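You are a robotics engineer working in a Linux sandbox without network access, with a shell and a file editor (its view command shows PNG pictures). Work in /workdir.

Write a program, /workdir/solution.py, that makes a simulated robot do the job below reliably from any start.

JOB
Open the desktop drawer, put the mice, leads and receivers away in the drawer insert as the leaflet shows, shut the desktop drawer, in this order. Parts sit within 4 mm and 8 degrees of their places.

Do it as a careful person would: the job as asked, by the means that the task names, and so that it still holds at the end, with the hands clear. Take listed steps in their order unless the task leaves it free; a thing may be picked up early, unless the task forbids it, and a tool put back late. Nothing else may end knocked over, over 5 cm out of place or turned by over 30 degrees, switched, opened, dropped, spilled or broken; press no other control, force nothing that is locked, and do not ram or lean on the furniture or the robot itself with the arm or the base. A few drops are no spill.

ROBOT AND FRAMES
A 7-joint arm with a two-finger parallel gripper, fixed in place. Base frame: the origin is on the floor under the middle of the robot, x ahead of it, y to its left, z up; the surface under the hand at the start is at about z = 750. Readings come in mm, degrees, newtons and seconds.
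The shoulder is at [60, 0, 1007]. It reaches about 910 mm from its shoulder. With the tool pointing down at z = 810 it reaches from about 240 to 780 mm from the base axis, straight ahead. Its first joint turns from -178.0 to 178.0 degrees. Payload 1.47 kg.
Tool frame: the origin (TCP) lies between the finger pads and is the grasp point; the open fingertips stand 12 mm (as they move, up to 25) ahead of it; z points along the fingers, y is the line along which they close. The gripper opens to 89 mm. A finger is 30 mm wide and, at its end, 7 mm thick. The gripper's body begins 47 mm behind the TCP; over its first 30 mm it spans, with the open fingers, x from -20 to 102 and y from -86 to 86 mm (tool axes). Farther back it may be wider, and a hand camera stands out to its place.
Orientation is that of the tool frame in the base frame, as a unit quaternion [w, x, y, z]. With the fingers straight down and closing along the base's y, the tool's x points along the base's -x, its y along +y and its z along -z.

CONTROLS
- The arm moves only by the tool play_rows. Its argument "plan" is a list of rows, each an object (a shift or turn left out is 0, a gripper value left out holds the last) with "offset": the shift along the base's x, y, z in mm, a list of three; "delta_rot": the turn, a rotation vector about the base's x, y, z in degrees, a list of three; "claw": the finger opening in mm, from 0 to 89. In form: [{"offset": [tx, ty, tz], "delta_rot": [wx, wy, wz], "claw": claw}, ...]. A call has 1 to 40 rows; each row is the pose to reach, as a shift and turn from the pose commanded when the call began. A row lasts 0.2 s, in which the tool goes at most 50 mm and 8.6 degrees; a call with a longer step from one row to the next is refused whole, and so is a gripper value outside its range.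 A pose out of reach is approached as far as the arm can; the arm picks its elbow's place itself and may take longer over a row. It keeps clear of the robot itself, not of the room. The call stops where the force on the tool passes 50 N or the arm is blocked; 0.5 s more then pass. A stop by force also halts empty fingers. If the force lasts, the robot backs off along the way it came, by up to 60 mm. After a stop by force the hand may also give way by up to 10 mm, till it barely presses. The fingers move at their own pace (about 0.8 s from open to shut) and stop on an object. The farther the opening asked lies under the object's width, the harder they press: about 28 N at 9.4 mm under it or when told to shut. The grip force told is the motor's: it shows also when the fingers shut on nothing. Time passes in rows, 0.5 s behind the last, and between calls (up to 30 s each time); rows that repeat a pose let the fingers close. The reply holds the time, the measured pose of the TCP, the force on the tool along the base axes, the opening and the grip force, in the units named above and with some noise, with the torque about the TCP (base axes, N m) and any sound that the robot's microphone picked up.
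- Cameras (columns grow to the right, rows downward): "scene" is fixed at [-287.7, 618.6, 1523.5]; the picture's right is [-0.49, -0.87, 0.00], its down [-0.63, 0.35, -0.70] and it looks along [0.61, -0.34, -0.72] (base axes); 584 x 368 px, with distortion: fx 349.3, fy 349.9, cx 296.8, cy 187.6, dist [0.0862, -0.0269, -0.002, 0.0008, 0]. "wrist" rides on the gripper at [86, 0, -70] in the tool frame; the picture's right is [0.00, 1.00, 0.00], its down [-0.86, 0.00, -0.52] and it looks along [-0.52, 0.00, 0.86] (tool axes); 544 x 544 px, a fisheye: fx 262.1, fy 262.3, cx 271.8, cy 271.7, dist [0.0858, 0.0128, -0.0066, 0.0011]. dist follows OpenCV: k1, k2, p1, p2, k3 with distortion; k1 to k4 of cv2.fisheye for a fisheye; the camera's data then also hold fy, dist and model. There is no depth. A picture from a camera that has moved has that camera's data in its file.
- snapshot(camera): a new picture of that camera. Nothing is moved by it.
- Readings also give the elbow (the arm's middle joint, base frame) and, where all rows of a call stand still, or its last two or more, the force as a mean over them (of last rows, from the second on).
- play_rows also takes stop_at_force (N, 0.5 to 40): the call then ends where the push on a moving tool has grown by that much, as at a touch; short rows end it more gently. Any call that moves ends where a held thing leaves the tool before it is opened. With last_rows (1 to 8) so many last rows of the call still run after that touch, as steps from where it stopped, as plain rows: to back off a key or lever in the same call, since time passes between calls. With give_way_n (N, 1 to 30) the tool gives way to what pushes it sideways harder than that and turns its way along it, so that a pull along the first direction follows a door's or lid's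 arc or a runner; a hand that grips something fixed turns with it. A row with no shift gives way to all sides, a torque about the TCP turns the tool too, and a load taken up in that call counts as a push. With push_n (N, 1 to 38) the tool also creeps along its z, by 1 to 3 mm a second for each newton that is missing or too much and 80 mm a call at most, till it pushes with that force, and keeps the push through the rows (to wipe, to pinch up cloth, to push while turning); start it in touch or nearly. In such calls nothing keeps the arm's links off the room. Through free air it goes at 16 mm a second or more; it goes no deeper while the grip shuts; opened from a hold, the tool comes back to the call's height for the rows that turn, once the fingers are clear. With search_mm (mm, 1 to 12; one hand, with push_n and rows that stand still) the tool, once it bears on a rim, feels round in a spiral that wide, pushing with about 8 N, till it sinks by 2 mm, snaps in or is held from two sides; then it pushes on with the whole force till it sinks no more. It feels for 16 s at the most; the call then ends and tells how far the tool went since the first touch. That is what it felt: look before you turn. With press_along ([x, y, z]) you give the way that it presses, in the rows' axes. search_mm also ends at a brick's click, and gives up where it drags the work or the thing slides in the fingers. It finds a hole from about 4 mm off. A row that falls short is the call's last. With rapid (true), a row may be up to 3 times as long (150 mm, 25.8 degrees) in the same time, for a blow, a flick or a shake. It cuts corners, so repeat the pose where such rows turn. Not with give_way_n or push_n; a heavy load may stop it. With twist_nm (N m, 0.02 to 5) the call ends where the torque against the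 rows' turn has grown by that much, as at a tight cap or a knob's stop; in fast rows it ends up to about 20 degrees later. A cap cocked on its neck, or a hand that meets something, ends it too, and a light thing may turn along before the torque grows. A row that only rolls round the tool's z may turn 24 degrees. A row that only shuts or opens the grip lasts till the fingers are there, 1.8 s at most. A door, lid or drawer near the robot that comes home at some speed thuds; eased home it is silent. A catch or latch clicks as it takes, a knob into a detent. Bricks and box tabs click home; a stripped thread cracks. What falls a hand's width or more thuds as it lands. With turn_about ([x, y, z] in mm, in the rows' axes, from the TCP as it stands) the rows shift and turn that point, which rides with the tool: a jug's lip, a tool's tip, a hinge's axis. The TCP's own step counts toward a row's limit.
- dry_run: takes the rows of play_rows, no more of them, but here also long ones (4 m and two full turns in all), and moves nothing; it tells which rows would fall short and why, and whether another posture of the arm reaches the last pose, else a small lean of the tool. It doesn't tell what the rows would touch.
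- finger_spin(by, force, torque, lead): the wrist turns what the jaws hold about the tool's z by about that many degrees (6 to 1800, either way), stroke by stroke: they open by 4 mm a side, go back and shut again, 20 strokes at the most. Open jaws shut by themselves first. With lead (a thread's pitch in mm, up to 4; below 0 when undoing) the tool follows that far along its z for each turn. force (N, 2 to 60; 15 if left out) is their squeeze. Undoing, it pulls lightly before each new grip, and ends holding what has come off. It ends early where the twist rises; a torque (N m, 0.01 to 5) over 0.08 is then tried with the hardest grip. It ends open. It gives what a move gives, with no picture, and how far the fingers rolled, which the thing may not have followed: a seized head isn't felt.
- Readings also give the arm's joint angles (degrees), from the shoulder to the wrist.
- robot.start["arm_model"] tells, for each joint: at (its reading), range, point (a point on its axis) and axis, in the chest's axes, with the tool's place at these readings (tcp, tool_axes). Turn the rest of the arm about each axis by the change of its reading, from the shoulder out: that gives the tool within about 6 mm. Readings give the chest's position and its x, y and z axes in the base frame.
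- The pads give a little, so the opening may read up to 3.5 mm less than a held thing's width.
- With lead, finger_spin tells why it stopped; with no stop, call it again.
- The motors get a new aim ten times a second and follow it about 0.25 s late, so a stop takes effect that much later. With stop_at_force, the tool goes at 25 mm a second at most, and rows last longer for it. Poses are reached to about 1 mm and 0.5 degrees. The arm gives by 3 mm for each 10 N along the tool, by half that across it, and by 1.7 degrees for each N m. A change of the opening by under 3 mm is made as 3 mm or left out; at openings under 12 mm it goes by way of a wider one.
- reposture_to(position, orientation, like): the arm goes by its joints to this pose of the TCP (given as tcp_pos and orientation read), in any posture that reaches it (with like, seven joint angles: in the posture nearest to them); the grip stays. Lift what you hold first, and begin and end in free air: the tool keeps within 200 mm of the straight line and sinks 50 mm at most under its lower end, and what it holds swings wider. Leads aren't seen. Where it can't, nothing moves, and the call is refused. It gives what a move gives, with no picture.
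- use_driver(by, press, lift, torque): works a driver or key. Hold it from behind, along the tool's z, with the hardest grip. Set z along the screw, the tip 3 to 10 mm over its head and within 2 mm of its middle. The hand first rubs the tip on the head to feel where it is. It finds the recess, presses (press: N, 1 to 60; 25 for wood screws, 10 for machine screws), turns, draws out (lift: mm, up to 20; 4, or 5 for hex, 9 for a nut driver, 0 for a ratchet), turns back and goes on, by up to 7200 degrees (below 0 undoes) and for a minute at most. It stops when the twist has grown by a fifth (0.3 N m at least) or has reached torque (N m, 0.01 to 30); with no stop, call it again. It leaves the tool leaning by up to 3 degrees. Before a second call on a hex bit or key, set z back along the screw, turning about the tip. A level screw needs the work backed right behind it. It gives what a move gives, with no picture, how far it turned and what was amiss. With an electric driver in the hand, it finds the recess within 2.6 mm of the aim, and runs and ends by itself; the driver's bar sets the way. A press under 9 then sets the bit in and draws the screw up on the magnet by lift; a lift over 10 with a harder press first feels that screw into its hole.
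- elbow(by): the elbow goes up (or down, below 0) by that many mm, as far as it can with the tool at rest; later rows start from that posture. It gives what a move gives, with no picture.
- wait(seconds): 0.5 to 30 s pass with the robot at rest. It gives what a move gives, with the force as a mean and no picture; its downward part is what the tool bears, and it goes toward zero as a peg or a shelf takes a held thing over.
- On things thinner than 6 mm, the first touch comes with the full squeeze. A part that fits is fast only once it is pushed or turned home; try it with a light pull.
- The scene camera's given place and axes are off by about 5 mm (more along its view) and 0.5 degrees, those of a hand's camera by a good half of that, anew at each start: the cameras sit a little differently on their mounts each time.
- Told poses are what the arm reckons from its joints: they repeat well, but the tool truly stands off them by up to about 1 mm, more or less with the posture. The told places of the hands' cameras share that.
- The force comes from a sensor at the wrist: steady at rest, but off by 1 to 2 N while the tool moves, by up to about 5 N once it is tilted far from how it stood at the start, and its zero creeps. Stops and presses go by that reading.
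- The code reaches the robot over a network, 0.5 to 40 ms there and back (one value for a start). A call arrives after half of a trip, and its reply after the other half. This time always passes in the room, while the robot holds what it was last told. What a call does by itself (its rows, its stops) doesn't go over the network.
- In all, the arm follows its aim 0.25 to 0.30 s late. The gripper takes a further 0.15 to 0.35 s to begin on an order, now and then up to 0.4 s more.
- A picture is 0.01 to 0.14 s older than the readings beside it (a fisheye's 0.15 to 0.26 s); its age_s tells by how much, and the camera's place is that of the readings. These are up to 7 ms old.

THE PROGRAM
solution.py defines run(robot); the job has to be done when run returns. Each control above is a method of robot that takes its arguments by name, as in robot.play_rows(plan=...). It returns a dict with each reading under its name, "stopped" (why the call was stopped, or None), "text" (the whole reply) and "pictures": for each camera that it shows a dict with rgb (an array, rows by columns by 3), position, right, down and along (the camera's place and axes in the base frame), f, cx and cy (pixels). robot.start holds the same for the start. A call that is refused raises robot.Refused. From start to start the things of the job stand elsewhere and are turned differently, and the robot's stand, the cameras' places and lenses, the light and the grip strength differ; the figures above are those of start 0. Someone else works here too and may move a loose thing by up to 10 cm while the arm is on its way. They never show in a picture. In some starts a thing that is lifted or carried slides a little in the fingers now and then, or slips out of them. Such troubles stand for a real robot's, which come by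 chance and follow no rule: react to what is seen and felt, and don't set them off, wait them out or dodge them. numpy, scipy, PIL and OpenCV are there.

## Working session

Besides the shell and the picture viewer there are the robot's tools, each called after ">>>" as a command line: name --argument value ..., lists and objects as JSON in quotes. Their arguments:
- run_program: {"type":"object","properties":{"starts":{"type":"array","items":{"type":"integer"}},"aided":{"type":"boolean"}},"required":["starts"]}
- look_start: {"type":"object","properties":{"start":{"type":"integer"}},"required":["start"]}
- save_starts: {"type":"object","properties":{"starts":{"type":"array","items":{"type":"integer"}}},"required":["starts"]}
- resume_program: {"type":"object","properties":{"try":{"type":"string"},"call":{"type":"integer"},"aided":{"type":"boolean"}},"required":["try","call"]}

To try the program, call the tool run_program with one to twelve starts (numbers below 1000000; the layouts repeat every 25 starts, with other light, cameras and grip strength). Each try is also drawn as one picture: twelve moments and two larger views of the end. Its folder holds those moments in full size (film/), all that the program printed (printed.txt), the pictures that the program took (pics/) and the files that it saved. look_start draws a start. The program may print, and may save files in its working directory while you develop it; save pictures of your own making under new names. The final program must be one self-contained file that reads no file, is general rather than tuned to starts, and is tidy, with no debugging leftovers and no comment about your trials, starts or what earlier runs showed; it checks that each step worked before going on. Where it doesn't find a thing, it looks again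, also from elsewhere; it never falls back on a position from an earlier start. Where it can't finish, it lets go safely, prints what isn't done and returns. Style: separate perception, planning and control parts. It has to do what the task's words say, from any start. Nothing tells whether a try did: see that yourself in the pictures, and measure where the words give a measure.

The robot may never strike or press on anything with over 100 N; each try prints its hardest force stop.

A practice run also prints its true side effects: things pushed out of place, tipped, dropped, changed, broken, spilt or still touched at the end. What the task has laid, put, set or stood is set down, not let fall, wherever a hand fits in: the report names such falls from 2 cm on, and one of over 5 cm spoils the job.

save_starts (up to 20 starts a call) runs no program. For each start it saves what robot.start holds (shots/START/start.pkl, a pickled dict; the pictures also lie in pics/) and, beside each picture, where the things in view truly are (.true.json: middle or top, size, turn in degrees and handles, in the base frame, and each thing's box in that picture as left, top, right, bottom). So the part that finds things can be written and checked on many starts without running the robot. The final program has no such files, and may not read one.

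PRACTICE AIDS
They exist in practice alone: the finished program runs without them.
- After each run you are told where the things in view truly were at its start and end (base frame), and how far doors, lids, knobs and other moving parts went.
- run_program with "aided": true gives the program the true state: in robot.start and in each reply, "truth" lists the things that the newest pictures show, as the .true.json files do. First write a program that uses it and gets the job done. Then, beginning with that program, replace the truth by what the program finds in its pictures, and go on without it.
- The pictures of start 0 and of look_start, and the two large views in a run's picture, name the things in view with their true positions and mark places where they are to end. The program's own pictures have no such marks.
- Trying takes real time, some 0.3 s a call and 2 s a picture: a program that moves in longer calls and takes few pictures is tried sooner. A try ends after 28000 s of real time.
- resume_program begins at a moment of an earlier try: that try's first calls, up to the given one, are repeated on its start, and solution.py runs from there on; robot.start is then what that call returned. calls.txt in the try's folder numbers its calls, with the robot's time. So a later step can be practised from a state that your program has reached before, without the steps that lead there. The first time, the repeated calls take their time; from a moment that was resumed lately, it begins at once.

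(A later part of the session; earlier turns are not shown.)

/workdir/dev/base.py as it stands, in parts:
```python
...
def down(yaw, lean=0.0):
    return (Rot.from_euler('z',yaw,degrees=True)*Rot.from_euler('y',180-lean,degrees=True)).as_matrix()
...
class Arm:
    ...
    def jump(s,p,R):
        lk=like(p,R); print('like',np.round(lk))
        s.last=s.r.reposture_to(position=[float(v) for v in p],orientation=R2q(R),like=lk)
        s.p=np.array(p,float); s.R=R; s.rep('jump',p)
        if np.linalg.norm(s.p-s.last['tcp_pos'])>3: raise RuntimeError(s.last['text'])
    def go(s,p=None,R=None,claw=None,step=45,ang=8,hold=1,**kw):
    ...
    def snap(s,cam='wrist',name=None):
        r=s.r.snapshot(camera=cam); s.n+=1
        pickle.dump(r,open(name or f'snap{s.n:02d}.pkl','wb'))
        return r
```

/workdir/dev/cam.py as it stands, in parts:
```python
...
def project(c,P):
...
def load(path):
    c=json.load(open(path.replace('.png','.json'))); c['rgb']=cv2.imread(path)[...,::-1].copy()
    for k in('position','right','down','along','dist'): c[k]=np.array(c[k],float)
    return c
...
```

View /workdir/v/a.png

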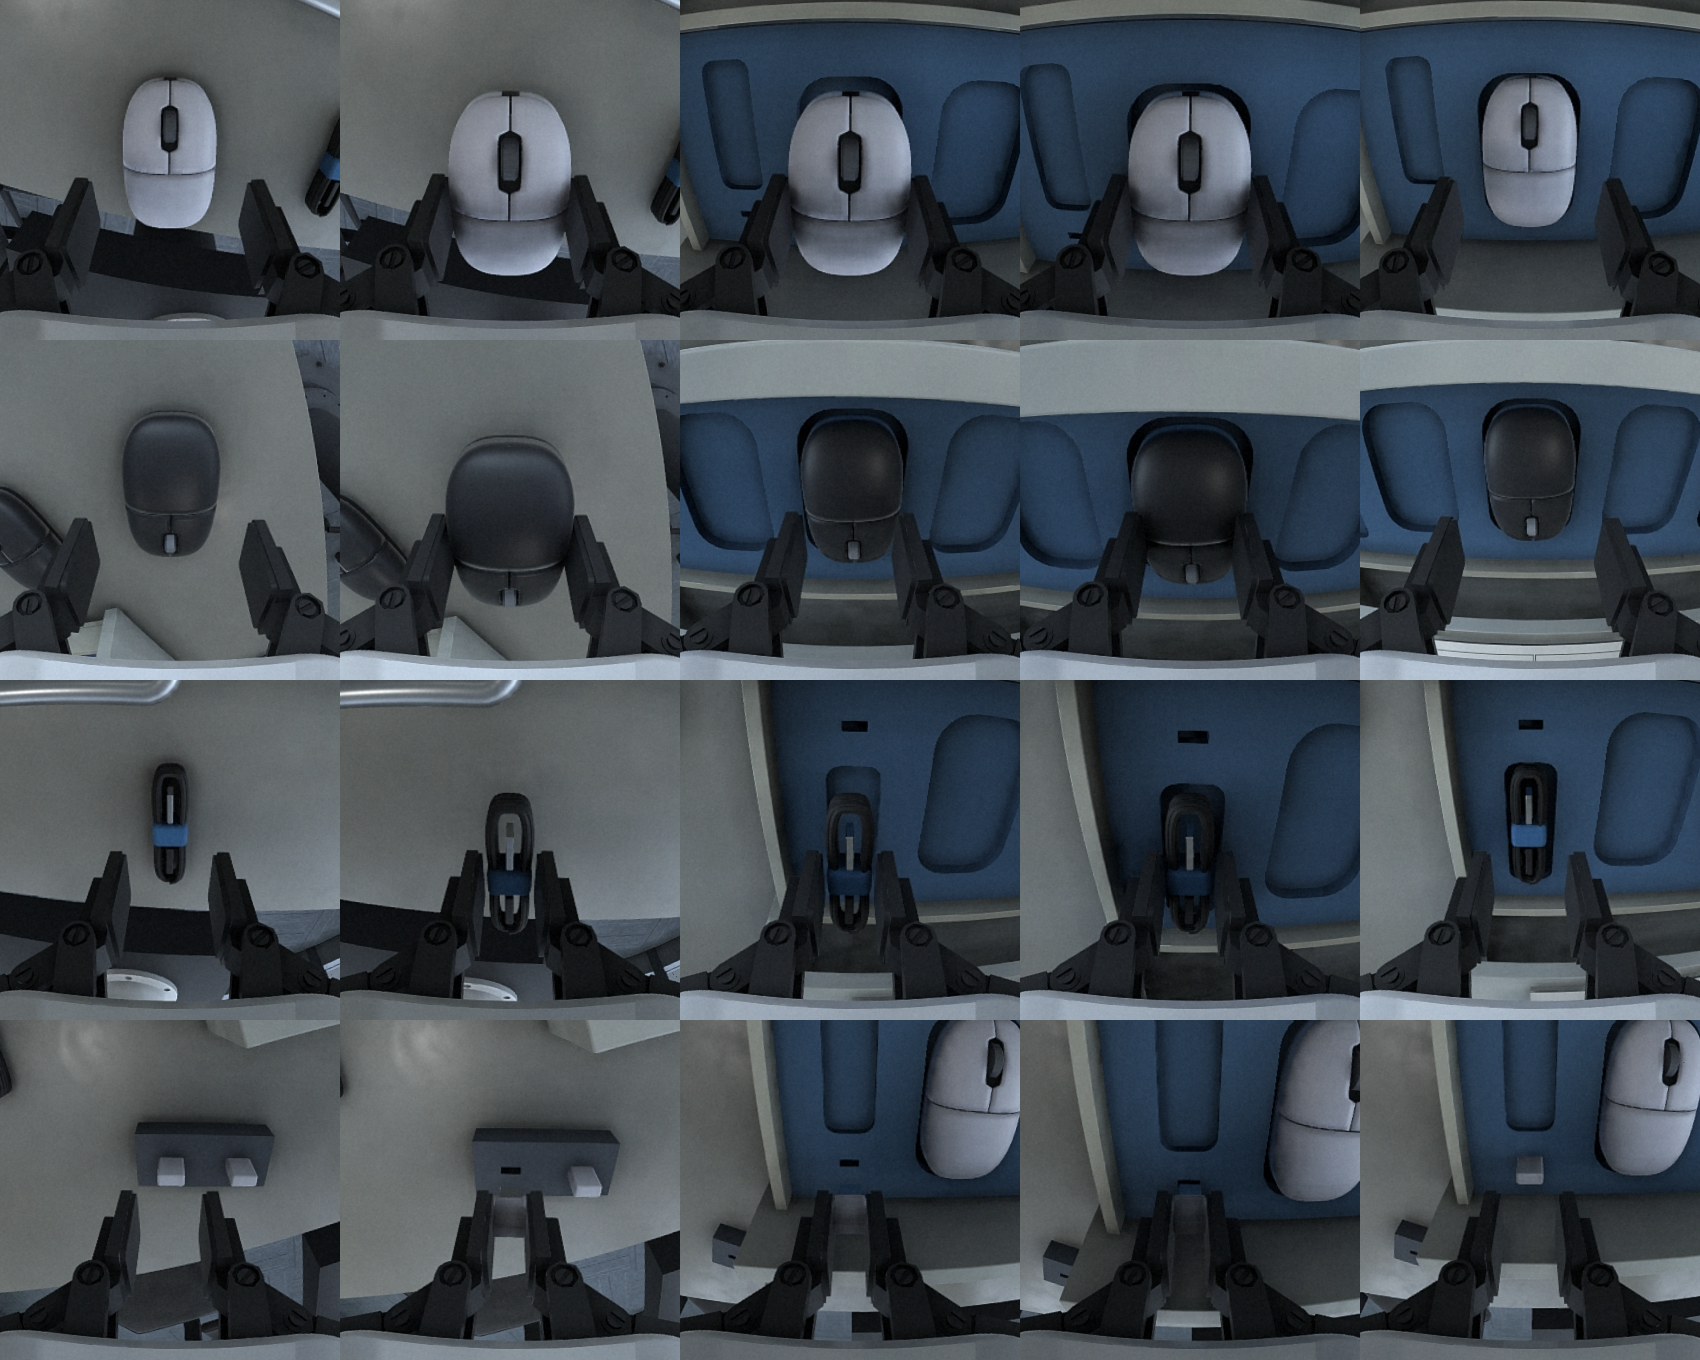

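```bash
cd /workdir
python3 - <<'E'
s=open('dev/base.py').read()
s=s.replace("        pickle.dump(r,open","        r['reading']={k:s.last[k] for k in ('tcp_pos','orientation','gripper_width')}\n        pickle.dump(r,open").replace("snap{s.n:02d}","snap{s.n:03d}")
open('dev/base.py','w').write(s)
E
cat > dev/ex5.py <<'E'
def run(robot):
    A=Arm(robot)
    T=robot.snapshot(camera='scene')['truth']
    dr=[t for t in T if t['name']=='desktop drawer'][0]
    a=np.array(dr['axis'],float);a/=np.linalg.norm(a);u=np.array([-a[1],a[0],0]);c=np.array(dr['centre'],float)-a*dr['now'];c[2]=0
    W=lambda U,Aa,z:c+u*U+a*Aa+np.array([0,0,z])
    hy=np.degrees(np.arctan2(-a[1],-a[0]))
    def look(p,R):
        try: A.jump(p,R)
        except robot.Refused as e: print(e); return
        A.last=robot.wait(seconds=0.5); A.snap()
    A.go(claw=89)
    for U,aa,z,y,l in [(0,230,1050,180,-30),(-150,200,1000,150,-40),(150,200,1000,210,-40),(0,170,980,180,-50),(0,200,1000,120,-10),(-150,170,1000,90,0),(-100,180,1000,45,10),(-100,200,1000,10,20),
                       (100,200,1000,-10,20),(100,180,1000,-45,10),(150,170,1000,-90,0),(0,200,1000,-120,-10),(330,200,1000,-90,10),(-330,200,1000,90,10),(-330,250,1050,180,-30),(330,250,1050,180,-30)]:
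        if abs(U-(A.p-c)@u)>400: A.jump(W(0,250,1050),A.R)
        look(W(U,aa,z),down(hy+y,l))
    A.jump(W(0,280,1000),down(hy+180))
    for name in (['white t','lead','white r'] if dr['now']==0 else []):
        t=max([t for t in T if name in t['name']],key=lambda t:min((np.array(t['centre'])-c)@a,300)-abs(np.hypot(*t['centre'][:2])-520)*.5)
        p=np.array(t['centre']); print(t)
        A.jump(p+[0,0,160],down(hy+180))
        for k,(y,l,dx,h) in enumerate([(0,0,0,65),(45,10,-40,70),(90,20,-50,60),(135,-20,20,70),(180,20,-50,60),(225,0,-20,70),(270,20,-50,60),(315,-20,30,70)]):
            R=down(t['yaw']+y,l); hd=np.array([np.cos(np.radians(t['yaw']+y)),np.sin(np.radians(t['yaw']+y)),0])
            try:
                A.jump(p+hd*dx+[0,0,160],R); A.go(p+hd*dx+[0,0,h+10],hold=3); A.snap(); A.go(p+hd*dx+[0,0,160])
            except robot.Refused as e: print(e)
E
cat dev/base.py dev/ex5.py > solution.py
```

```text
(no output)
```

>>> run_program --starts '[17,13,24]' --aided true

```text
start 17: the program ran to its end; ended at 200 s after 152 calls; force stops 0; side effects: none; picture: runs/009_start17/film.png
truly, at the start (base frame, mm): desktop drawer middle [567.0, 454.0, 780.0], slid to 0.0 (shut 0.0, open 165.0); white travel mouse middle [322.0, 353.0, 766.0], turned -164.0 degrees; white travel mouse middle [281.0, 575.0, 766.0], turned 169.0 degrees; black travel mouse middle [559.0, 64.0, 766.0], turned 13.0 degrees; black travel mouse middle [590.0, 227.0, 766.0], turned -148.0 degrees; tied lead middle [460.0, 210.0, 758.0], turned 60.0 degrees; white receiver middle [145.0, 376.0, 775.0], turned -32.0 degrees; tied lead middle [505.0, 330.0, 758.0], turned 12.0 degrees; white receiver middle [183.0, 353.0, 775.0], turned -32.0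 degrees
truly, at the end (base frame, mm): desktop drawer middle [567.0, 454.0, 780.0], slid to 0.0 (shut 0.0, open 165.0); white travel mouse middle [322.0, 353.0, 766.0], turned -164.0 degrees; white travel mouse middle [281.0, 575.0, 766.0], turned 169.0 degrees; black travel mouse middle [559.0, 64.0, 766.0], turned 13.0 degrees; black travel mouse middle [590.0, 227.0, 766.0], turned -148.0 degrees; tied lead middle [460.0, 210.0, 758.0], turned 60.0 degrees; white receiver middle [145.0, 376.0, 775.0], turned -32.0 degrees; tied lead middle [505.0, 330.0, 758.0], turned 12.0 degrees; white receiver middle [183.0, 353.0, 775.0], turned -32.0 degrees; receiver stand middle [164.0, 365.0, 760.0], turned -32.0 degrees
truly, parts that move: desktop drawer slides from 0 (shut) to 165 (open) mm: 0 at the start, 0 to 0 on the way, 0 at the end
.5 333.6 845. ] -> [119.1, 333.3, 844.7] None F [0.0, -0.4, 0.3] w 88.8 j [73.8, -22.8, 8.1, 168.6, -17.1, 16.4, -140.5] t 171.3
go [118.5 333.6 935. ] -> [119.0, 333.3, 935.1] None F [-0.3, -0.7, 0.0] w 88.8 j [81.0, -37.8, 2.9, 161.5, -10.7, 38.8, -147.1] t 172.7
like [ 83.   4.   0. 116.   0.  79. 160.]
jump [140.5 395.5 935. ] -> [141.2, 396.1, 934.5] None F [0.6, -0.1, -0.2] w 88.8 j [73.9, 4.5, 8.6, 115.5, -7.5, 79.0, 162.2] t 179.5
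go [140.5 395.5 855. ] -> [141.3, 395.1, 855.1] None F [0.4, -0.3, -0.4] w 88.8 j [73.4, 10.6, 9.0, 121.9, -9.1, 66.8, 164.3] t 181.0
go [140.5 395.5 935. ] -> [140.7, 395.8, 935.1] None F [0.4, 0.1, -0.1] w 88.8 j [72.8, 4.4, 9.8, 115.6, -7.5, 79.0, 162.2] t 182.2
like [ 57. -17.   0. 143.   0.  55.  89.]
jump [187.4 349.5 935. ] -> [187.9, 348.9, 935.0] None F [-0.1, -0.3, -0.9] w 88.8 j [71.1, -17.7, -11.0, 142.0, 20.0, 56.0, 81.5] t 184.6
go [187.4 349.5 845. ] -> [188.2, 348.8, 844.9] None F [-0.4, -0.2, -0.4] w 88.8 j [72.3, -7.0, -11.0, 148.1, 28.8, 41.2, 71.3] t 186.1
go [187.4 349.5 935. ] -> [187.9, 349.1, 935.5] None F [-0.5, -0.3, -0.9] w 88.8 j [69.0, -17.6, -9.0, 142.0, 20.7, 56.3, 80.9] t 187.3
like [ 75. -12.   0. 135.   0.  57.  62.]
jump [164.5 380.5 935. ] -> [165.6, 380.8, 935.5] None F [-0.3, -0.4, -0.3] w 88.8 j [73.8, -12.1, 0.7, 135.2, 0.1, 57.0, 61.6] t 188.5
go [164.5 380.5 855. ] -> [164.7, 380.3, 854.9] None F [-0.1, -0.2, 0.1] w 88.8 j [72.9, -4.2, 1.8, 141.9, 0.1, 42.3, 61.7] t 190.0
go [164.5 380.5 935. ] -> [164.5, 380.3, 934.6] None F [0.0, -0.5, -0.7] w 88.8 j [72.0, -12.2, 2.6, 135.4, 0.6, 56.7, 61.3] t 191.2
like [ 72.  10.   0. 108.   0.  81.  14.]
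jump [171.5 418.4 935. ] -> [172.1, 418.3, 934.9] None F [0.1, -0.5, -0.4] w 88.8 j [70.6, 10.6, 2.0, 107.6, 4.5, 81.5, 12.9] t 192.9
go [171.5 418.4 845. ] -> [172.3, 417.9, 845.0] None F [0.1, -0.1, -0.3] w 88.8 j [69.9, 16.9, 2.8, 114.7, 4.3, 67.9, 12.3] t 194.5
go [171.5 418.4 935. ] -> [172.1, 418.5, 935.2] None F [0.5, -0.3, -0.6] w 88.8 j [69.0, 10.4, 3.7, 107.8, 4.2, 81.3, 13.3] t 195.7
like [ 67. -32.   0. 158.   0.  38. -36.]
jump [151.7 346.8 935. ] -> [152.5, 346.6, 935.0] None F [-0.4, -0.6, -0.2] w 88.8 j [76.7, -31.9, -6.3, 157.4, 12.0, 37.8, -40.5] t 197.5
go [151.7 346.8 855. ] -> [152.5, 346.2, 854.7] None F [-0.3, -0.8, 0.0] w 88.8 j [82.6, -19.9, -10.3, 163.5, 20.0, 19.9, -48.4] t 199.1
go [151.7 346.8 935. ] -> [152.3, 346.4, 935.1] None F [-0.3, -0.5, -0.2] w 88.8 j [75.9, -31.9, -5.5, 157.4, 12.6, 38.0, -40.8] t 200.3

start 13: the program ran to its end; ended at 203 s after 152 calls; force stops 0; side effects: none; picture: runs/009_start13/film.png
truly, at the start (base frame, mm): desktop drawer middle [723.0, -80.0, 780.0], slid to 0.0 (shut 0.0, open 165.0); white travel mouse middle [692.0, 265.0, 766.0], turned -118.0 degrees; white travel mouse middle [529.0, 4.0, 766.0], turned -65.0 degrees; black travel mouse middle [506.0, -331.0, 766.0], turned 119.0 degrees; black travel mouse middle [503.0, -477.0, 766.0], turned 88.0 degrees; tied lead middle [391.0, -222.0, 758.0], turned -52.0 degrees; white receiver middle [418.0, 89.0, 775.0], turned -109.0 degrees; tied lead middle [457.0, -147.0, 758.0], turned -76.0 degrees; white receiver middle [404.0, 48.0, 775.0], turned -109.0 degrees; receiver stand middle [411.0, 69.0, 760.0], turned -109.0 degrees
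truly, at the end (base frame, mm): desktop drawer middle [723.0, -80.0, 780.0], slid to 0.0 (shut 0.0, open 165.0); white travel mouse middle [692.0, 265.0, 766.0], turned -118.0 degrees; white travel mouse middle [529.0, 4.0, 766.0], turned -65.0 degrees; black travel mouse middle [506.0, -331.0, 766.0], turned 119.0 degrees; black travel mouse middle [503.0, -477.0, 766.0], turned 88.0 degrees; tied lead middle [391.0, -222.0, 758.0], turned -52.0 degrees; white receiver middle [418.0, 89.0, 775.0], turned -109.0 degrees; tied lead middle [457.0, -147.0, 758.0], turned -76.0 degrees; white receiver middle [404.0, 48.0, 775.0], turned -109.0 degrees; receiver stand middle [411.0, 69.0, 760.0], turned -109.0 degrees; leaflet middle [784.0, -80.0, 971.0], turned -90.0 degrees
truly, parts that move: desktop drawer slides from 0 (shut) to 165 (open) mm: 0 at the start, 0 to 0 on the way, 0 at the end
 t 173.3
go [370.7 105.3 845. ] -> [370.6, 105.6, 845.6] None F [-0.2, 0.1, 0.2] w 88.8 j [14.5, -23.9, 8.8, 167.4, -24.9, 23.3, -116.3] t 174.8
go [370.7 105.3 935. ] -> [370.5, 105.7, 934.7] None F [-0.3, -0.4, -0.5] w 88.8 j [22.2, -37.7, 3.8, 160.2, -16.5, 44.2, -125.1] t 176.0
like [ 17.   2.   0. 118.   0.  80. 160.]
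jump [436.   97.8 935. ] -> [436.6, 97.9, 935.2] None F [-0.4, 0.1, -0.1] w 88.8 j [17.7, 2.6, -1.2, 117.4, -3.4, 79.8, 171.8] t 182.5
go [436.   97.8 855. ] -> [436.3, 98.1, 855.2] None F [-0.1, 0.0, -0.1] w 88.8 j [17.6, 8.8, -1.1, 123.9, -3.5, 67.1, 172.4] t 184.1
go [436.   97.8 935. ] -> [435.5, 97.5, 935.3] None F [-0.2, 0.2, -0.3] w 88.8 j [17.6, 2.4, -1.1, 117.7, -3.4, 79.7, 171.7] t 185.3
like [ -7. -27.   0. 151.   0.  51. 102.]
jump [401.7  41.7 935. ] -> [401.7, 41.7, 934.6] None F [0.1, 0.3, -0.4] w 88.8 j [12.0, -27.9, -14.7, 151.1, 15.9, 50.9, 98.2] t 187.5
go [401.7  41.7 845. ] -> [402.0, 42.1, 844.9] None F [-0.3, 0.1, 0.0] w 88.8 j [16.6, -15.8, -17.9, 157.7, 25.9, 33.8, 86.9] t 189.0
go [401.7  41.7 935. ] -> [401.5, 41.4, 935.0] None F [-0.3, 0.0, -0.4] w 88.8 j [10.8, -27.9, -13.5, 151.2, 16.4, 51.0, 97.7] t 190.2
like [ 11. -16.   0. 139.   0.  57.  75.]
jump [426.8  71.  935. ] -> [427.0, 71.5, 934.8] None F [-0.1, -0.2, -0.4] w 88.8 j [11.5, -16.2, -0.5, 139.2, -0.2, 57.1, 75.1] t 191.6
go [426.8  71.  855. ] -> [427.1, 71.3, 855.1] None F [0.1, 0.0, -0.2] w 88.8 j [11.2, -8.0, -0.2, 146.0, 0.0, 42.0, 75.1] t 193.1
go [426.8  71.  935. ] -> [426.6, 71.1, 935.0] None F [-0.1, -0.1, -0.3] w 88.8 j [10.9, -16.4, 0.1, 139.3, 0.1, 57.0, 75.0] t 194.3
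like [  5.   5.   0. 115.   0.  79.  24.]
jump [465.3  72.7 935. ] -> [465.5, 72.4, 934.8] None F [-0.1, -0.2, 0.0] w 88.8 j [11.0, 5.2, -5.6, 114.6, 8.7, 78.5, 21.1] t 196.1
go [465.3  72.7 845. ] -> [464.6, 72.4, 845.0] None F [0.1, -0.1, -0.2] w 88.8 j [10.8, 12.4, -5.1, 121.3, 10.2, 65.1, 18.8] t 197.7
go [465.3  72.7 935. ] -> [465.5, 72.6, 935.0] None F [0.1, -0.1, 0.0] w 88.8 j [10.6, 5.4, -5.2, 114.4, 8.7, 78.8, 21.3] t 198.8
like [  9. -38.   0. 162.   0.  37. -17.]
jump [391.   75.8 935. ] -> [391.1, 76.2, 935.4] None F [0.3, -0.1, -0.4] w 88.8 j [13.4, -38.6, -2.7, 162.4, 5.4, 36.9, -18.7] t 200.5
go [391.   75.8 855. ] -> [391.5, 75.8, 854.8] None F [0.0, 0.2, -0.2] w 88.8 j [16.8, -25.3, -5.4, 169.2, 8.5, 16.7, -22.1] t 202.1
go [391.   75.8 935. ] -> [391.0, 76.0, 934.8] None F [-0.3, -0.2, -0.2] w 88.8 j [13.3, -38.6, -2.7, 162.5, 5.4, 36.8, -18.7] t 203.3

start 24: the program ran to its end; ended at 201 s after 152 calls; force stops 0; side effects: none; picture: runs/009_start24/film.png
truly, at the start (base frame, mm): desktop drawer middle [567.0, 525.0, 780.0], slid to 0.0 (shut 0.0, open 165.0); white travel mouse middle [191.0, 712.0, 766.0], turned -137.0 degrees; white travel mouse middle [176.0, 553.0, 766.0], turned 23.0 degrees; black travel mouse middle [647.0, 27.0, 766.0], turned -171.0 degrees; black travel mouse middle [383.0, 257.0, 766.0], turned 145.0 degrees; tied lead middle [421.0, 437.0, 758.0], turned -98.0 degrees; white receiver middle [119.0, 459.0, 775.0], turned -59.0 degrees; tied lead middle [529.0, 316.0, 758.0], turned -74.0 degrees; white receiver middle [142.0, 421.0, 775.0], turned -59.0 degrees; receiver stand middle [131.0, 440.0, 760.0], turned -59.0 degrees
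truly, at the end (base frame, mm): desktop drawer middle [567.0, 525.0, 780.0], slid to 0.0 (shut 0.0, open 165.0); white travel mouse middle [191.0, 712.0, 766.0], turned -137.0 degrees; white travel mouse middle [176.0, 553.0, 766.0], turned 23.0 degrees; black travel mouse middle [647.0, 27.0, 766.0], turned -171.0 degrees; black travel mouse middle [383.0, 257.0, 766.0], turned 145.0 degrees; tied lead middle [421.0, 437.0, 758.0], turned -98.0 degrees; white receiver middle [119.0, 459.0, 775.0], turned -59.0 degrees; tied lead middle [529.0, 316.0, 758.0], turned -74.0 degrees; white receiver middle [142.0, 421.0, 775.0], turned -59.0 degrees; receiver stand middle [131.0, 440.0, 760.0], turned -59.0 degrees
truly, parts that move: desktop drawer slides from 0 (shut) to 165 (open) mm: 0 at the start, 0 to 0 on the way, 0 at the end
.3, 46.5, -101.2] t 170.9
go [ 76.1 433.2 845. ] -> [76.4, 432.8, 844.9] None F [0.1, 0.2, 0.0] w 88.9 j [84.2, 0.2, 8.9, 141.9, -34.2, 33.0, -89.8] t 172.5
go [ 76.1 433.2 935. ] -> [75.7, 433.5, 935.4] None F [0.1, 0.3, -0.1] w 88.9 j [90.4, -10.3, 4.7, 136.9, -23.9, 46.8, -100.5] t 173.7
like [  81.   20.    0.   94.    0.   86. -160.]
jump [123.8 478.4 935. ] -> [123.7, 478.4, 935.1] None F [0.0, 0.0, -0.1] w 88.9 j [75.7, 20.4, 6.8, 94.1, -0.1, 85.4, -173.4] t 175.9
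go [123.8 478.4 855. ] -> [123.5, 478.0, 854.9] None F [-0.2, 0.0, 0.1] w 88.9 j [77.0, 25.1, 5.2, 100.9, -0.1, 74.0, -173.6] t 177.5
go [123.8 478.4 935. ] -> [123.8, 478.2, 935.6] None F [0.0, 0.2, 0.0] w 88.9 j [75.7, 20.3, 6.8, 94.2, -0.1, 85.4, -173.3] t 178.7
like [ 70. -15.   0. 143.   0.  39. 129.]
jump [144.8 416.1 935. ] -> [144.9, 416.1, 934.9] None F [-0.2, 0.1, 0.2] w 88.9 j [83.8, -15.1, -10.6, 142.7, 19.1, 40.0, 118.7] t 185.2
go [144.8 416.1 845. ] -> [145.2, 415.9, 845.6] None F [0.2, 0.0, 0.0] w 88.9 j [86.5, -3.3, -11.1, 147.3, 33.6, 25.5, 105.0] t 186.8
go [144.8 416.1 935. ] -> [145.0, 416.1, 935.2] None F [0.2, 0.0, 0.0] w 88.9 j [86.1, -15.2, -12.8, 142.8, 18.2, 39.8, 119.4] t 187.9
like [ 80.   0.   0. 122.   0.  58.  94.]
jump [138.4 454.2 935. ] -> [138.4, 454.0, 934.8] None F [-0.5, 0.5, -0.2] w 88.9 j [87.9, 0.3, -7.7, 122.1, -0.1, 57.6, 94.1] t 189.2
go [138.4 454.2 855. ] -> [137.9, 454.0, 855.5] None F [0.1, 0.0, 0.1] w 88.9 j [86.8, 7.2, -6.6, 128.2, 1.1, 44.7, 93.5] t 190.8
go [138.4 454.2 935. ] -> [138.3, 453.9, 934.6] None F [0.3, 0.1, 0.2] w 88.9 j [85.9, 0.2, -5.6, 122.2, -0.1, 57.5, 94.3] t 192.0
like [72. 18.  0. 98.  0. 79. 41.]
jump [161.9 484.8 935. ] -> [162.2, 484.1, 934.4] None F [0.6, -0.1, 0.1] w 88.9 j [61.5, 18.4, 12.3, 98.3, 9.6, 78.6, 39.5] t 193.8
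go [161.9 484.8 845. ] -> [161.9, 485.1, 845.0] None F [0.2, 0.0, 0.3] w 88.9 j [61.7, 24.8, 12.4, 104.6, 8.9, 66.3, 37.9] t 195.4
go [161.9 484.8 935. ] -> [162.4, 484.6, 935.5] None F [0.2, -0.2, 0.1] w 88.9 j [60.6, 18.5, 13.2, 98.1, 9.4, 78.8, 39.8] t 196.6
like [ 85. -17.   0. 147.   0.  30.   9.]
jump [111.7 429.9 935. ] -> [112.3, 429.9, 935.3] None F [-0.1, 0.4, 0.3] w 88.9 j [80.4, -16.8, 3.5, 146.8, -3.4, 30.1, 10.5] t 198.3
go [111.7 429.9 855. ] -> [111.7, 429.6, 855.4] None F [0.3, 0.0, 0.3] w 88.9 j [77.3, -5.7, 5.8, 151.9, -7.8, 14.0, 14.5] t 199.9
go [111.7 429.9 935. ] -> [111.3, 430.0, 935.0] None F [-0.2, 0.2, 0.2] w 88.9 j [78.7, -16.8, 5.3, 146.8, -2.4, 30.1, 10.0] t 201.1
```

>>> resume_program --try "006_start22" --call 59 --aided true

```text
start 22: the program ran to its end; ended at 174 s after 53 calls; force stops 0; side effects: none; picture: runs/010_start22/film.png
truly, at the start (base frame, mm): desktop drawer middle [673.0, 20.0, 780.0], slid to 0.0 (shut 0.0, open 165.0); white travel mouse middle [312.0, 84.0, 766.0], turned -76.0 degrees; white travel mouse middle [639.0, 454.0, 766.0], turned -123.0 degrees; black travel mouse middle [510.0, -20.0, 766.0], turned 32.0 degrees; black travel mouse middle [347.0, -348.0, 766.0], turned -24.0 degrees; tied lead middle [500.0, 113.0, 758.0], turned 100.0 degrees; white receiver middle [383.0, 330.0, 775.0], turned -110.0 degrees; tied lead middle [334.0, -34.0, 758.0], turned 94.0 degrees; white receiver middle [367.0, 289.0, 775.0], turned -110.0 degrees; leaflet middle [736.0, 33.0, 971.0], turned -90.0 degrees; receiver stand middle [375.0, 310.0, 760.0], turned -110.0 degrees
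truly, at the end (base frame, mm): desktop drawer middle [508.0, 20.0, 780.0], slid to 165.0 (shut 0.0, open 165.0); white travel mouse middle [312.0, 84.0, 766.0], turned -76.0 degrees; white travel mouse middle [639.0, 454.0, 766.0], turned -123.0 degrees; black travel mouse middle [473.0, -349.0, 766.0], turned -179.0 degrees; black travel mouse middle [347.0, -348.0, 766.0], turned -24.0 degrees; tied lead middle [505.0, 420.0, 758.0], turned -100.0 degrees; white receiver middle [383.0, 330.0, 775.0], turned -110.0 degrees; tied lead middle [334.0, -34.0, 758.0], turned 94.0 degrees; white receiver middle [367.0, 289.0, 775.0], turned -110.0 degrees; drawer insert middle [542.0, 20.0, 769.0], turned -90.0 degrees; leaflet middle [736.0, 33.0, 971.0], turned -90.0 degrees; receiver stand middle [375.0, 310.0, 760.0], turned -110.0 degrees
truly, parts that move: desktop drawer slides from 0 (shut) to 165 (open) mm: 0 at the start, 0 to 165 on the way, 165 at the end
.]
jump [ 503.  170. 1000.] -> [502.7, 169.8, 1000.0] None F [0.0, -0.5, 0.2] w 88.9 j [18.9, -0.1, 2.0, 111.6, 0.2, 68.7, 111.0] t 118.6
like [ 13. -11.   0. 126.   0.  57. 148.]
jump [ 493.  120. 1000.] -> [493.5, 120.2, 1000.2] None F [0.0, -0.3, 0.1] w 88.9 j [17.5, -11.3, -4.1, 125.9, 5.5, 56.9, 146.0] t 121.0
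like [  18.  -23.    0.  140.    0.   42. -160.]
jump [ 473.  120. 1000.] -> [473.1, 120.0, 999.9] None F [0.0, -0.2, 0.1] w 88.9 j [22.9, -22.8, -5.4, 140.6, -6.8, 42.3, -168.2] t 128.9
like [-11. -25.   0. 142.   0.  43. 160.]
jump [ 473.  -80. 1000.] -> [473.0, -79.8, 1000.0] None F [-0.2, -0.2, 0.4] w 88.9 j [-27.4, -25.6, 15.2, 142.0, 10.5, 43.1, 171.2] t 137.3
like [  -7.  -13.    0.  127.    0.   58. -142.]
jump [ 493.  -80. 1000.] -> [493.4, -80.0, 1000.1] None F [-0.3, -0.1, 0.4] w 88.9 j [-6.9, -12.6, -0.8, 127.0, -7.1, 57.9, -139.4] t 145.1
like [ -16.   -3.    0.  114.    0.   68. -106.]
jump [ 503. -130. 1000.] -> [503.3, -130.4, 1000.1] None F [-0.2, -0.4, 0.6] w 88.9 j [-12.4, -2.7, -4.0, 114.4, 0.0, 68.1, -106.3] t 147.5
like [ -3. -16.   0. 129.   0.  62. -63.]
jump [ 473.   20. 1000.] -> [472.7, 20.0, 999.4] None F [-0.1, -0.6, 0.4] w 88.9 j [0.5, -15.8, -1.9, 129.4, 9.3, 61.8, -65.6] t 150.1
like [ -33.    3.    0.  109.    0.   62. -123.]
jump [ 473. -310. 1000.] -> [473.5, -309.1, 1000.0] None F [-0.3, -0.5, 0.3] w 88.9 j [-13.5, 3.6, -20.5, 109.3, -7.9, 61.7, -120.5] t 153.7
like [ 10. -22.   0. 125.   0.  78. -80.]
jump [ 423.   20. 1050.] -> [423.2, 19.3, 1050.1] None F [-0.2, -0.5, 0.4] w 88.9 j [4.8, -21.6, 3.7, 124.8, -8.7, 78.3, -79.8] t 157.1
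like [ 37.   8.   0. 104.   0.  62. 127.]
jump [ 473.  350. 1000.] -> [473.4, 349.3, 1000.3] None F [-0.1, -0.6, 0.4] w 88.9 j [34.4, 7.8, 2.9, 103.9, 8.6, 62.4, 123.5] t 161.7
like [ 56.  -9.   0. 122.   0.  49.  56.]
jump [ 423.  350. 1050.] -> [423.5, 349.3, 1050.4] None F [0.0, -0.4, 0.2] w 88.9 j [31.4, -9.7, 19.6, 121.1, -25.6, 51.5, 64.6] t 164.7
like [  5. -46.   0. 153.   0.  44.   5.]
jump [ 423.   20. 1050.] -> [422.8, 20.3, 1050.1] None F [-0.1, -0.5, 0.3] w 88.9 j [3.1, -46.6, 0.9, 152.8, -1.9, 43.6, 4.9] t 168.4
like [-52. -15.   0. 128.   0.  47. -52.]
jump [ 423. -310. 1050.] -> [423.0, -310.2, 1050.3] None F [-0.2, -0.6, 0.2] w 88.9 j [-29.6, -16.1, -17.4, 127.6, 22.7, 48.9, -59.6] t 170.4
like [  3. -28.   0. 138.   0.  70.   3.]
jump [ 393.   20. 1000.] -> [393.5, 19.6, 1000.5] None F [-0.3, -0.6, 0.5] w 88.9 j [3.0, -27.9, 0.2, 137.7, 0.2, 70.1, 3.2] t 174.1
```

```bash
ls /workdir/runs; df -h /workdir | tail -1
```

```text
002_start1
004_start2
005_start22
006_start22
007_start17
008_start22
009_start13
009_start17
009_start24
010_start22
/dev/vda        252G  1.8G   80G   3% /
```

```bash
cd /workdir; cat > dev/ba.py <<'E'
import sys,glob; sys.path.insert(0,'dev')
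from cam import *
from base import *
from scipy.optimize import least_squares
def loadrun(d):
    rs=[pickle.load(open(f,'rb')) for f in sorted(glob.glob(d+'/snap*.pkl'))]
    return [r for r in rs if 'wrist' in r['pictures']]
def campose(c):
    R=np.stack([c['right'],c['down'],c['along']],1); U,_,Vt=np.linalg.svd(R); return U@Vt,np.array(c['position'],float)
def corrected(c,h,e=np.zeros(6)):
    R,p=campose(c); c=dict(c); p=p+R@h[:3]+e[:3]; R=Rot.from_rotvec(e[3:],degrees=True).as_matrix()@R@Rot.from_rotvec(h[3:],degrees=True).as_matrix()
    c.update(position=p,right=R[:,0],down=R[:,1],along=R[:,2]); return c
def gripmask():
    m=np.zeros((544,544),'u1'); cv2.circle(m,(272,272),300,255,-1)
    for s in (1,-1): cv2.fillPoly(m,[np.array([[272+s*75,290],[272+s*135,290],[272+s*180,375],[272+s*272,430],[272+s*272,544],[272+s*75,544]])],0)
    m[420:]=0; return m
if __name__=='__main__':
  for d in ['runs/009_start17','runs/009_start13','runs/009_start24','runs/010_start22']:
    rs=loadrun(d)[:16]; cs=[r['pictures']['wrist'] for r in rs]
    lf=[t for r in rs for t in r['truth'] if t['name']=='leaflet'][0]
    y=np.radians(lf['yaw']); ex=np.array([np.cos(y),np.sin(y),0]); back=np.array([-np.sin(y),np.cos(y),0])
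    tl=np.radians(27); ey=-(back*np.sin(tl)+np.array([0,0,np.cos(tl)])); o=np.array(lf['centre'])-back*(96.5-67.5)
    h=np.zeros(6); E=np.zeros((16,6)); res=1.0; pl=np.zeros(3); n=np.cross(ex,ey)
    for it in range(3):
        ims=[];ms=[]
        def P3(xy,pl): return o+xy[:,:1]*ex+xy[:,1:]*ey+n*(pl[0]+pl[1]*xy[:,:1]/100+pl[2]*xy[:,1:]/100)
        X,Y=np.meshgrid(np.arange(440)-219.5,np.arange(320)-159.5); G=P3(np.stack([X.ravel(),Y.ravel()],1),pl)
        for c,e in zip(cs,E):
            cc=corrected(c,h,e); uv=project(cc,G).reshape(320,440,2).astype('f4')
            g=cv2.remap(cv2.cvtColor(c['rgb'],cv2.COLOR_RGB2GRAY),uv[...,0],uv[...,1],cv2.INTER_CUBIC).astype('f4')
            m=cv2.remap(gripmask(),uv[...,0],uv[...,1],cv2.INTER_NEAREST)
            sc=np.minimum(np.linalg.norm(np.gradient(uv,axis=0),axis=2),np.linalg.norm(np.gradient(uv,axis=1),axis=2)); m[sc<.33]=0
            ims.append(cv2.GaussianBlur(g,(0,0),1.0)); ms.append(cv2.erode(m,np.ones((27,27))))
        ref=3
        if d.endswith('17'): cv2.imwrite('v/leaf.png',ims[ref])
        mm=ms[ref].copy(); mm[:22]=0;mm[-22:]=0;mm[:,:22]=0;mm[:,-22:]=0
        pts=cv2.goodFeaturesToTrack(ims[ref],120,.02,12,mask=mm,blockSize=9)[:,0].astype(int)
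        obs=[]
        S=10 if it==0 else 4
        for k,(x,y_) in enumerate(pts):
            tp=ims[ref][y_-11:y_+12,x-11:x+12]
            for i in range(16):
                if not ms[i][y_,x]: continue
                r=cv2.matchTemplate(ims[i][y_-11-S:y_+12+S,x-11-S:x+12+S],tp,cv2.TM_CCOEFF_NORMED)
                b,a=np.unravel_index(r.argmax(),r.shape)
                if r.max()<.88 or min(a,b)<1 or max(a,b)>2*S-1: continue
                dx=.5*(r[b,a-1]-r[b,a+1])/(r[b,a-1]-2*r[b,a]+r[b,a+1]); dy=.5*(r[b-1,a]-r[b+1,a])/(r[b-1,a]-2*r[b,a]+r[b+1,a])
                q=np.array([[x+a-S+dx-219.5,y_+b-S+dy-159.5]])
                obs.append((i,k,*project(corrected(cs[i],h,E[i]),P3(q,pl))[0]))
        obs=np.array(obs); I=obs[:,0].astype(int);K=obs[:,1].astype(int)
        def f(v):
            h_,pl_,E_,xy=v[:6],v[6:9],v[9:105].reshape(16,6),v[105:].reshape(-1,2); P=P3(xy,pl_); r=np.zeros((len(obs),2))
            for i in np.unique(I): r[I==i]=project(corrected(cs[i],h_,E_[i]),P[K[I==i]])-obs[I==i,2:]
            return np.r_[r.ravel()/.2,(E_/[.4,.4,.4,.06,.06,.06]).ravel()]
        s=least_squares(f,np.r_[h,pl,E.ravel(),(pts-[219.5,159.5]).ravel()],loss='soft_l1',max_nfev=14,x_scale='jac')
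        h,pl,E=s.x[:6],s.x[6:9],s.x[9:105].reshape(16,6)
        print(d,len(obs),np.bincount(I,minlength=16),'h',h.round(2),'pl',pl.round(2),'px',np.median(abs(s.fun[:-96]))*.2*1.48,'E',E.std(0).round(2))
    print(' sd',np.sqrt(np.diag(np.linalg.pinv(s.jac.T@s.jac))[:6]).round(2))
    np.savez(d+'/cal.npz',h=h,E=E,pl=pl)
E
time python3 dev/ba.py | awk 'NR%4==3||NR%4==0'
```

```text
runs/009_start17 461 [60 50 56 80 28 14 12 42  0 18 23 34  0  0 21 23] h [ 2.11  0.88 -2.89 -0.29  0.32 -0.2 ] pl [ 4.84  0.63 -5.04] px 0.05354963644196573 E [0.5  1.42 0.22 0.02 0.03 0.03]
 sd [0.35 0.34 0.96 0.04 0.05 0.09]
runs/009_start13 510 [59 57 57 79 29 16 16 41 43 19 17 28  0  0 28 21] h [ 1.44 -0.13 -0.8   0.02  0.2  -0.12] pl [ 3.76  0.31 -5.23] px 0.04752373005981212 E [0.23 0.71 0.16 0.02 0.02 0.03]
 sd [0.23 0.31 0.65 0.03 0.03 0.05]
runs/009_start24 448 [57 46 53 73 26 16 16 38 40 12 13 21  0  0 20 17] h [-2.79  1.7   5.15 -0.03  0.16  0.33] pl [ 5.51 -0.66 -5.  ] px 0.037784584774582866 E [0.15 0.11 0.09 0.01 0.01 0.02]
 sd [0.17 0.26 0.49 0.03 0.03 0.05]
runs/010_start22 497 [58 55 56 81 29 15 21 38 39 13 16 27  0  0 27 22] h [ 1.2  -0.15 -2.23  0.01  0.04 -0.5 ] pl [ 5.94  0.49 -5.12] px 0.03516051465184944 E [0.17 0.11 0.15 0.03 0.01 0.01]
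 sd [0.17 0.26 0.49 0.03 0.03 0.05][ WARN:0@1.319] global loadsave.cpp:1063 imwrite_ Unsupported depth image for selected encoder is fallbacked to CV_8U.

real	0m54.857s
user	1m8.593s
sys	0m1.109s
```

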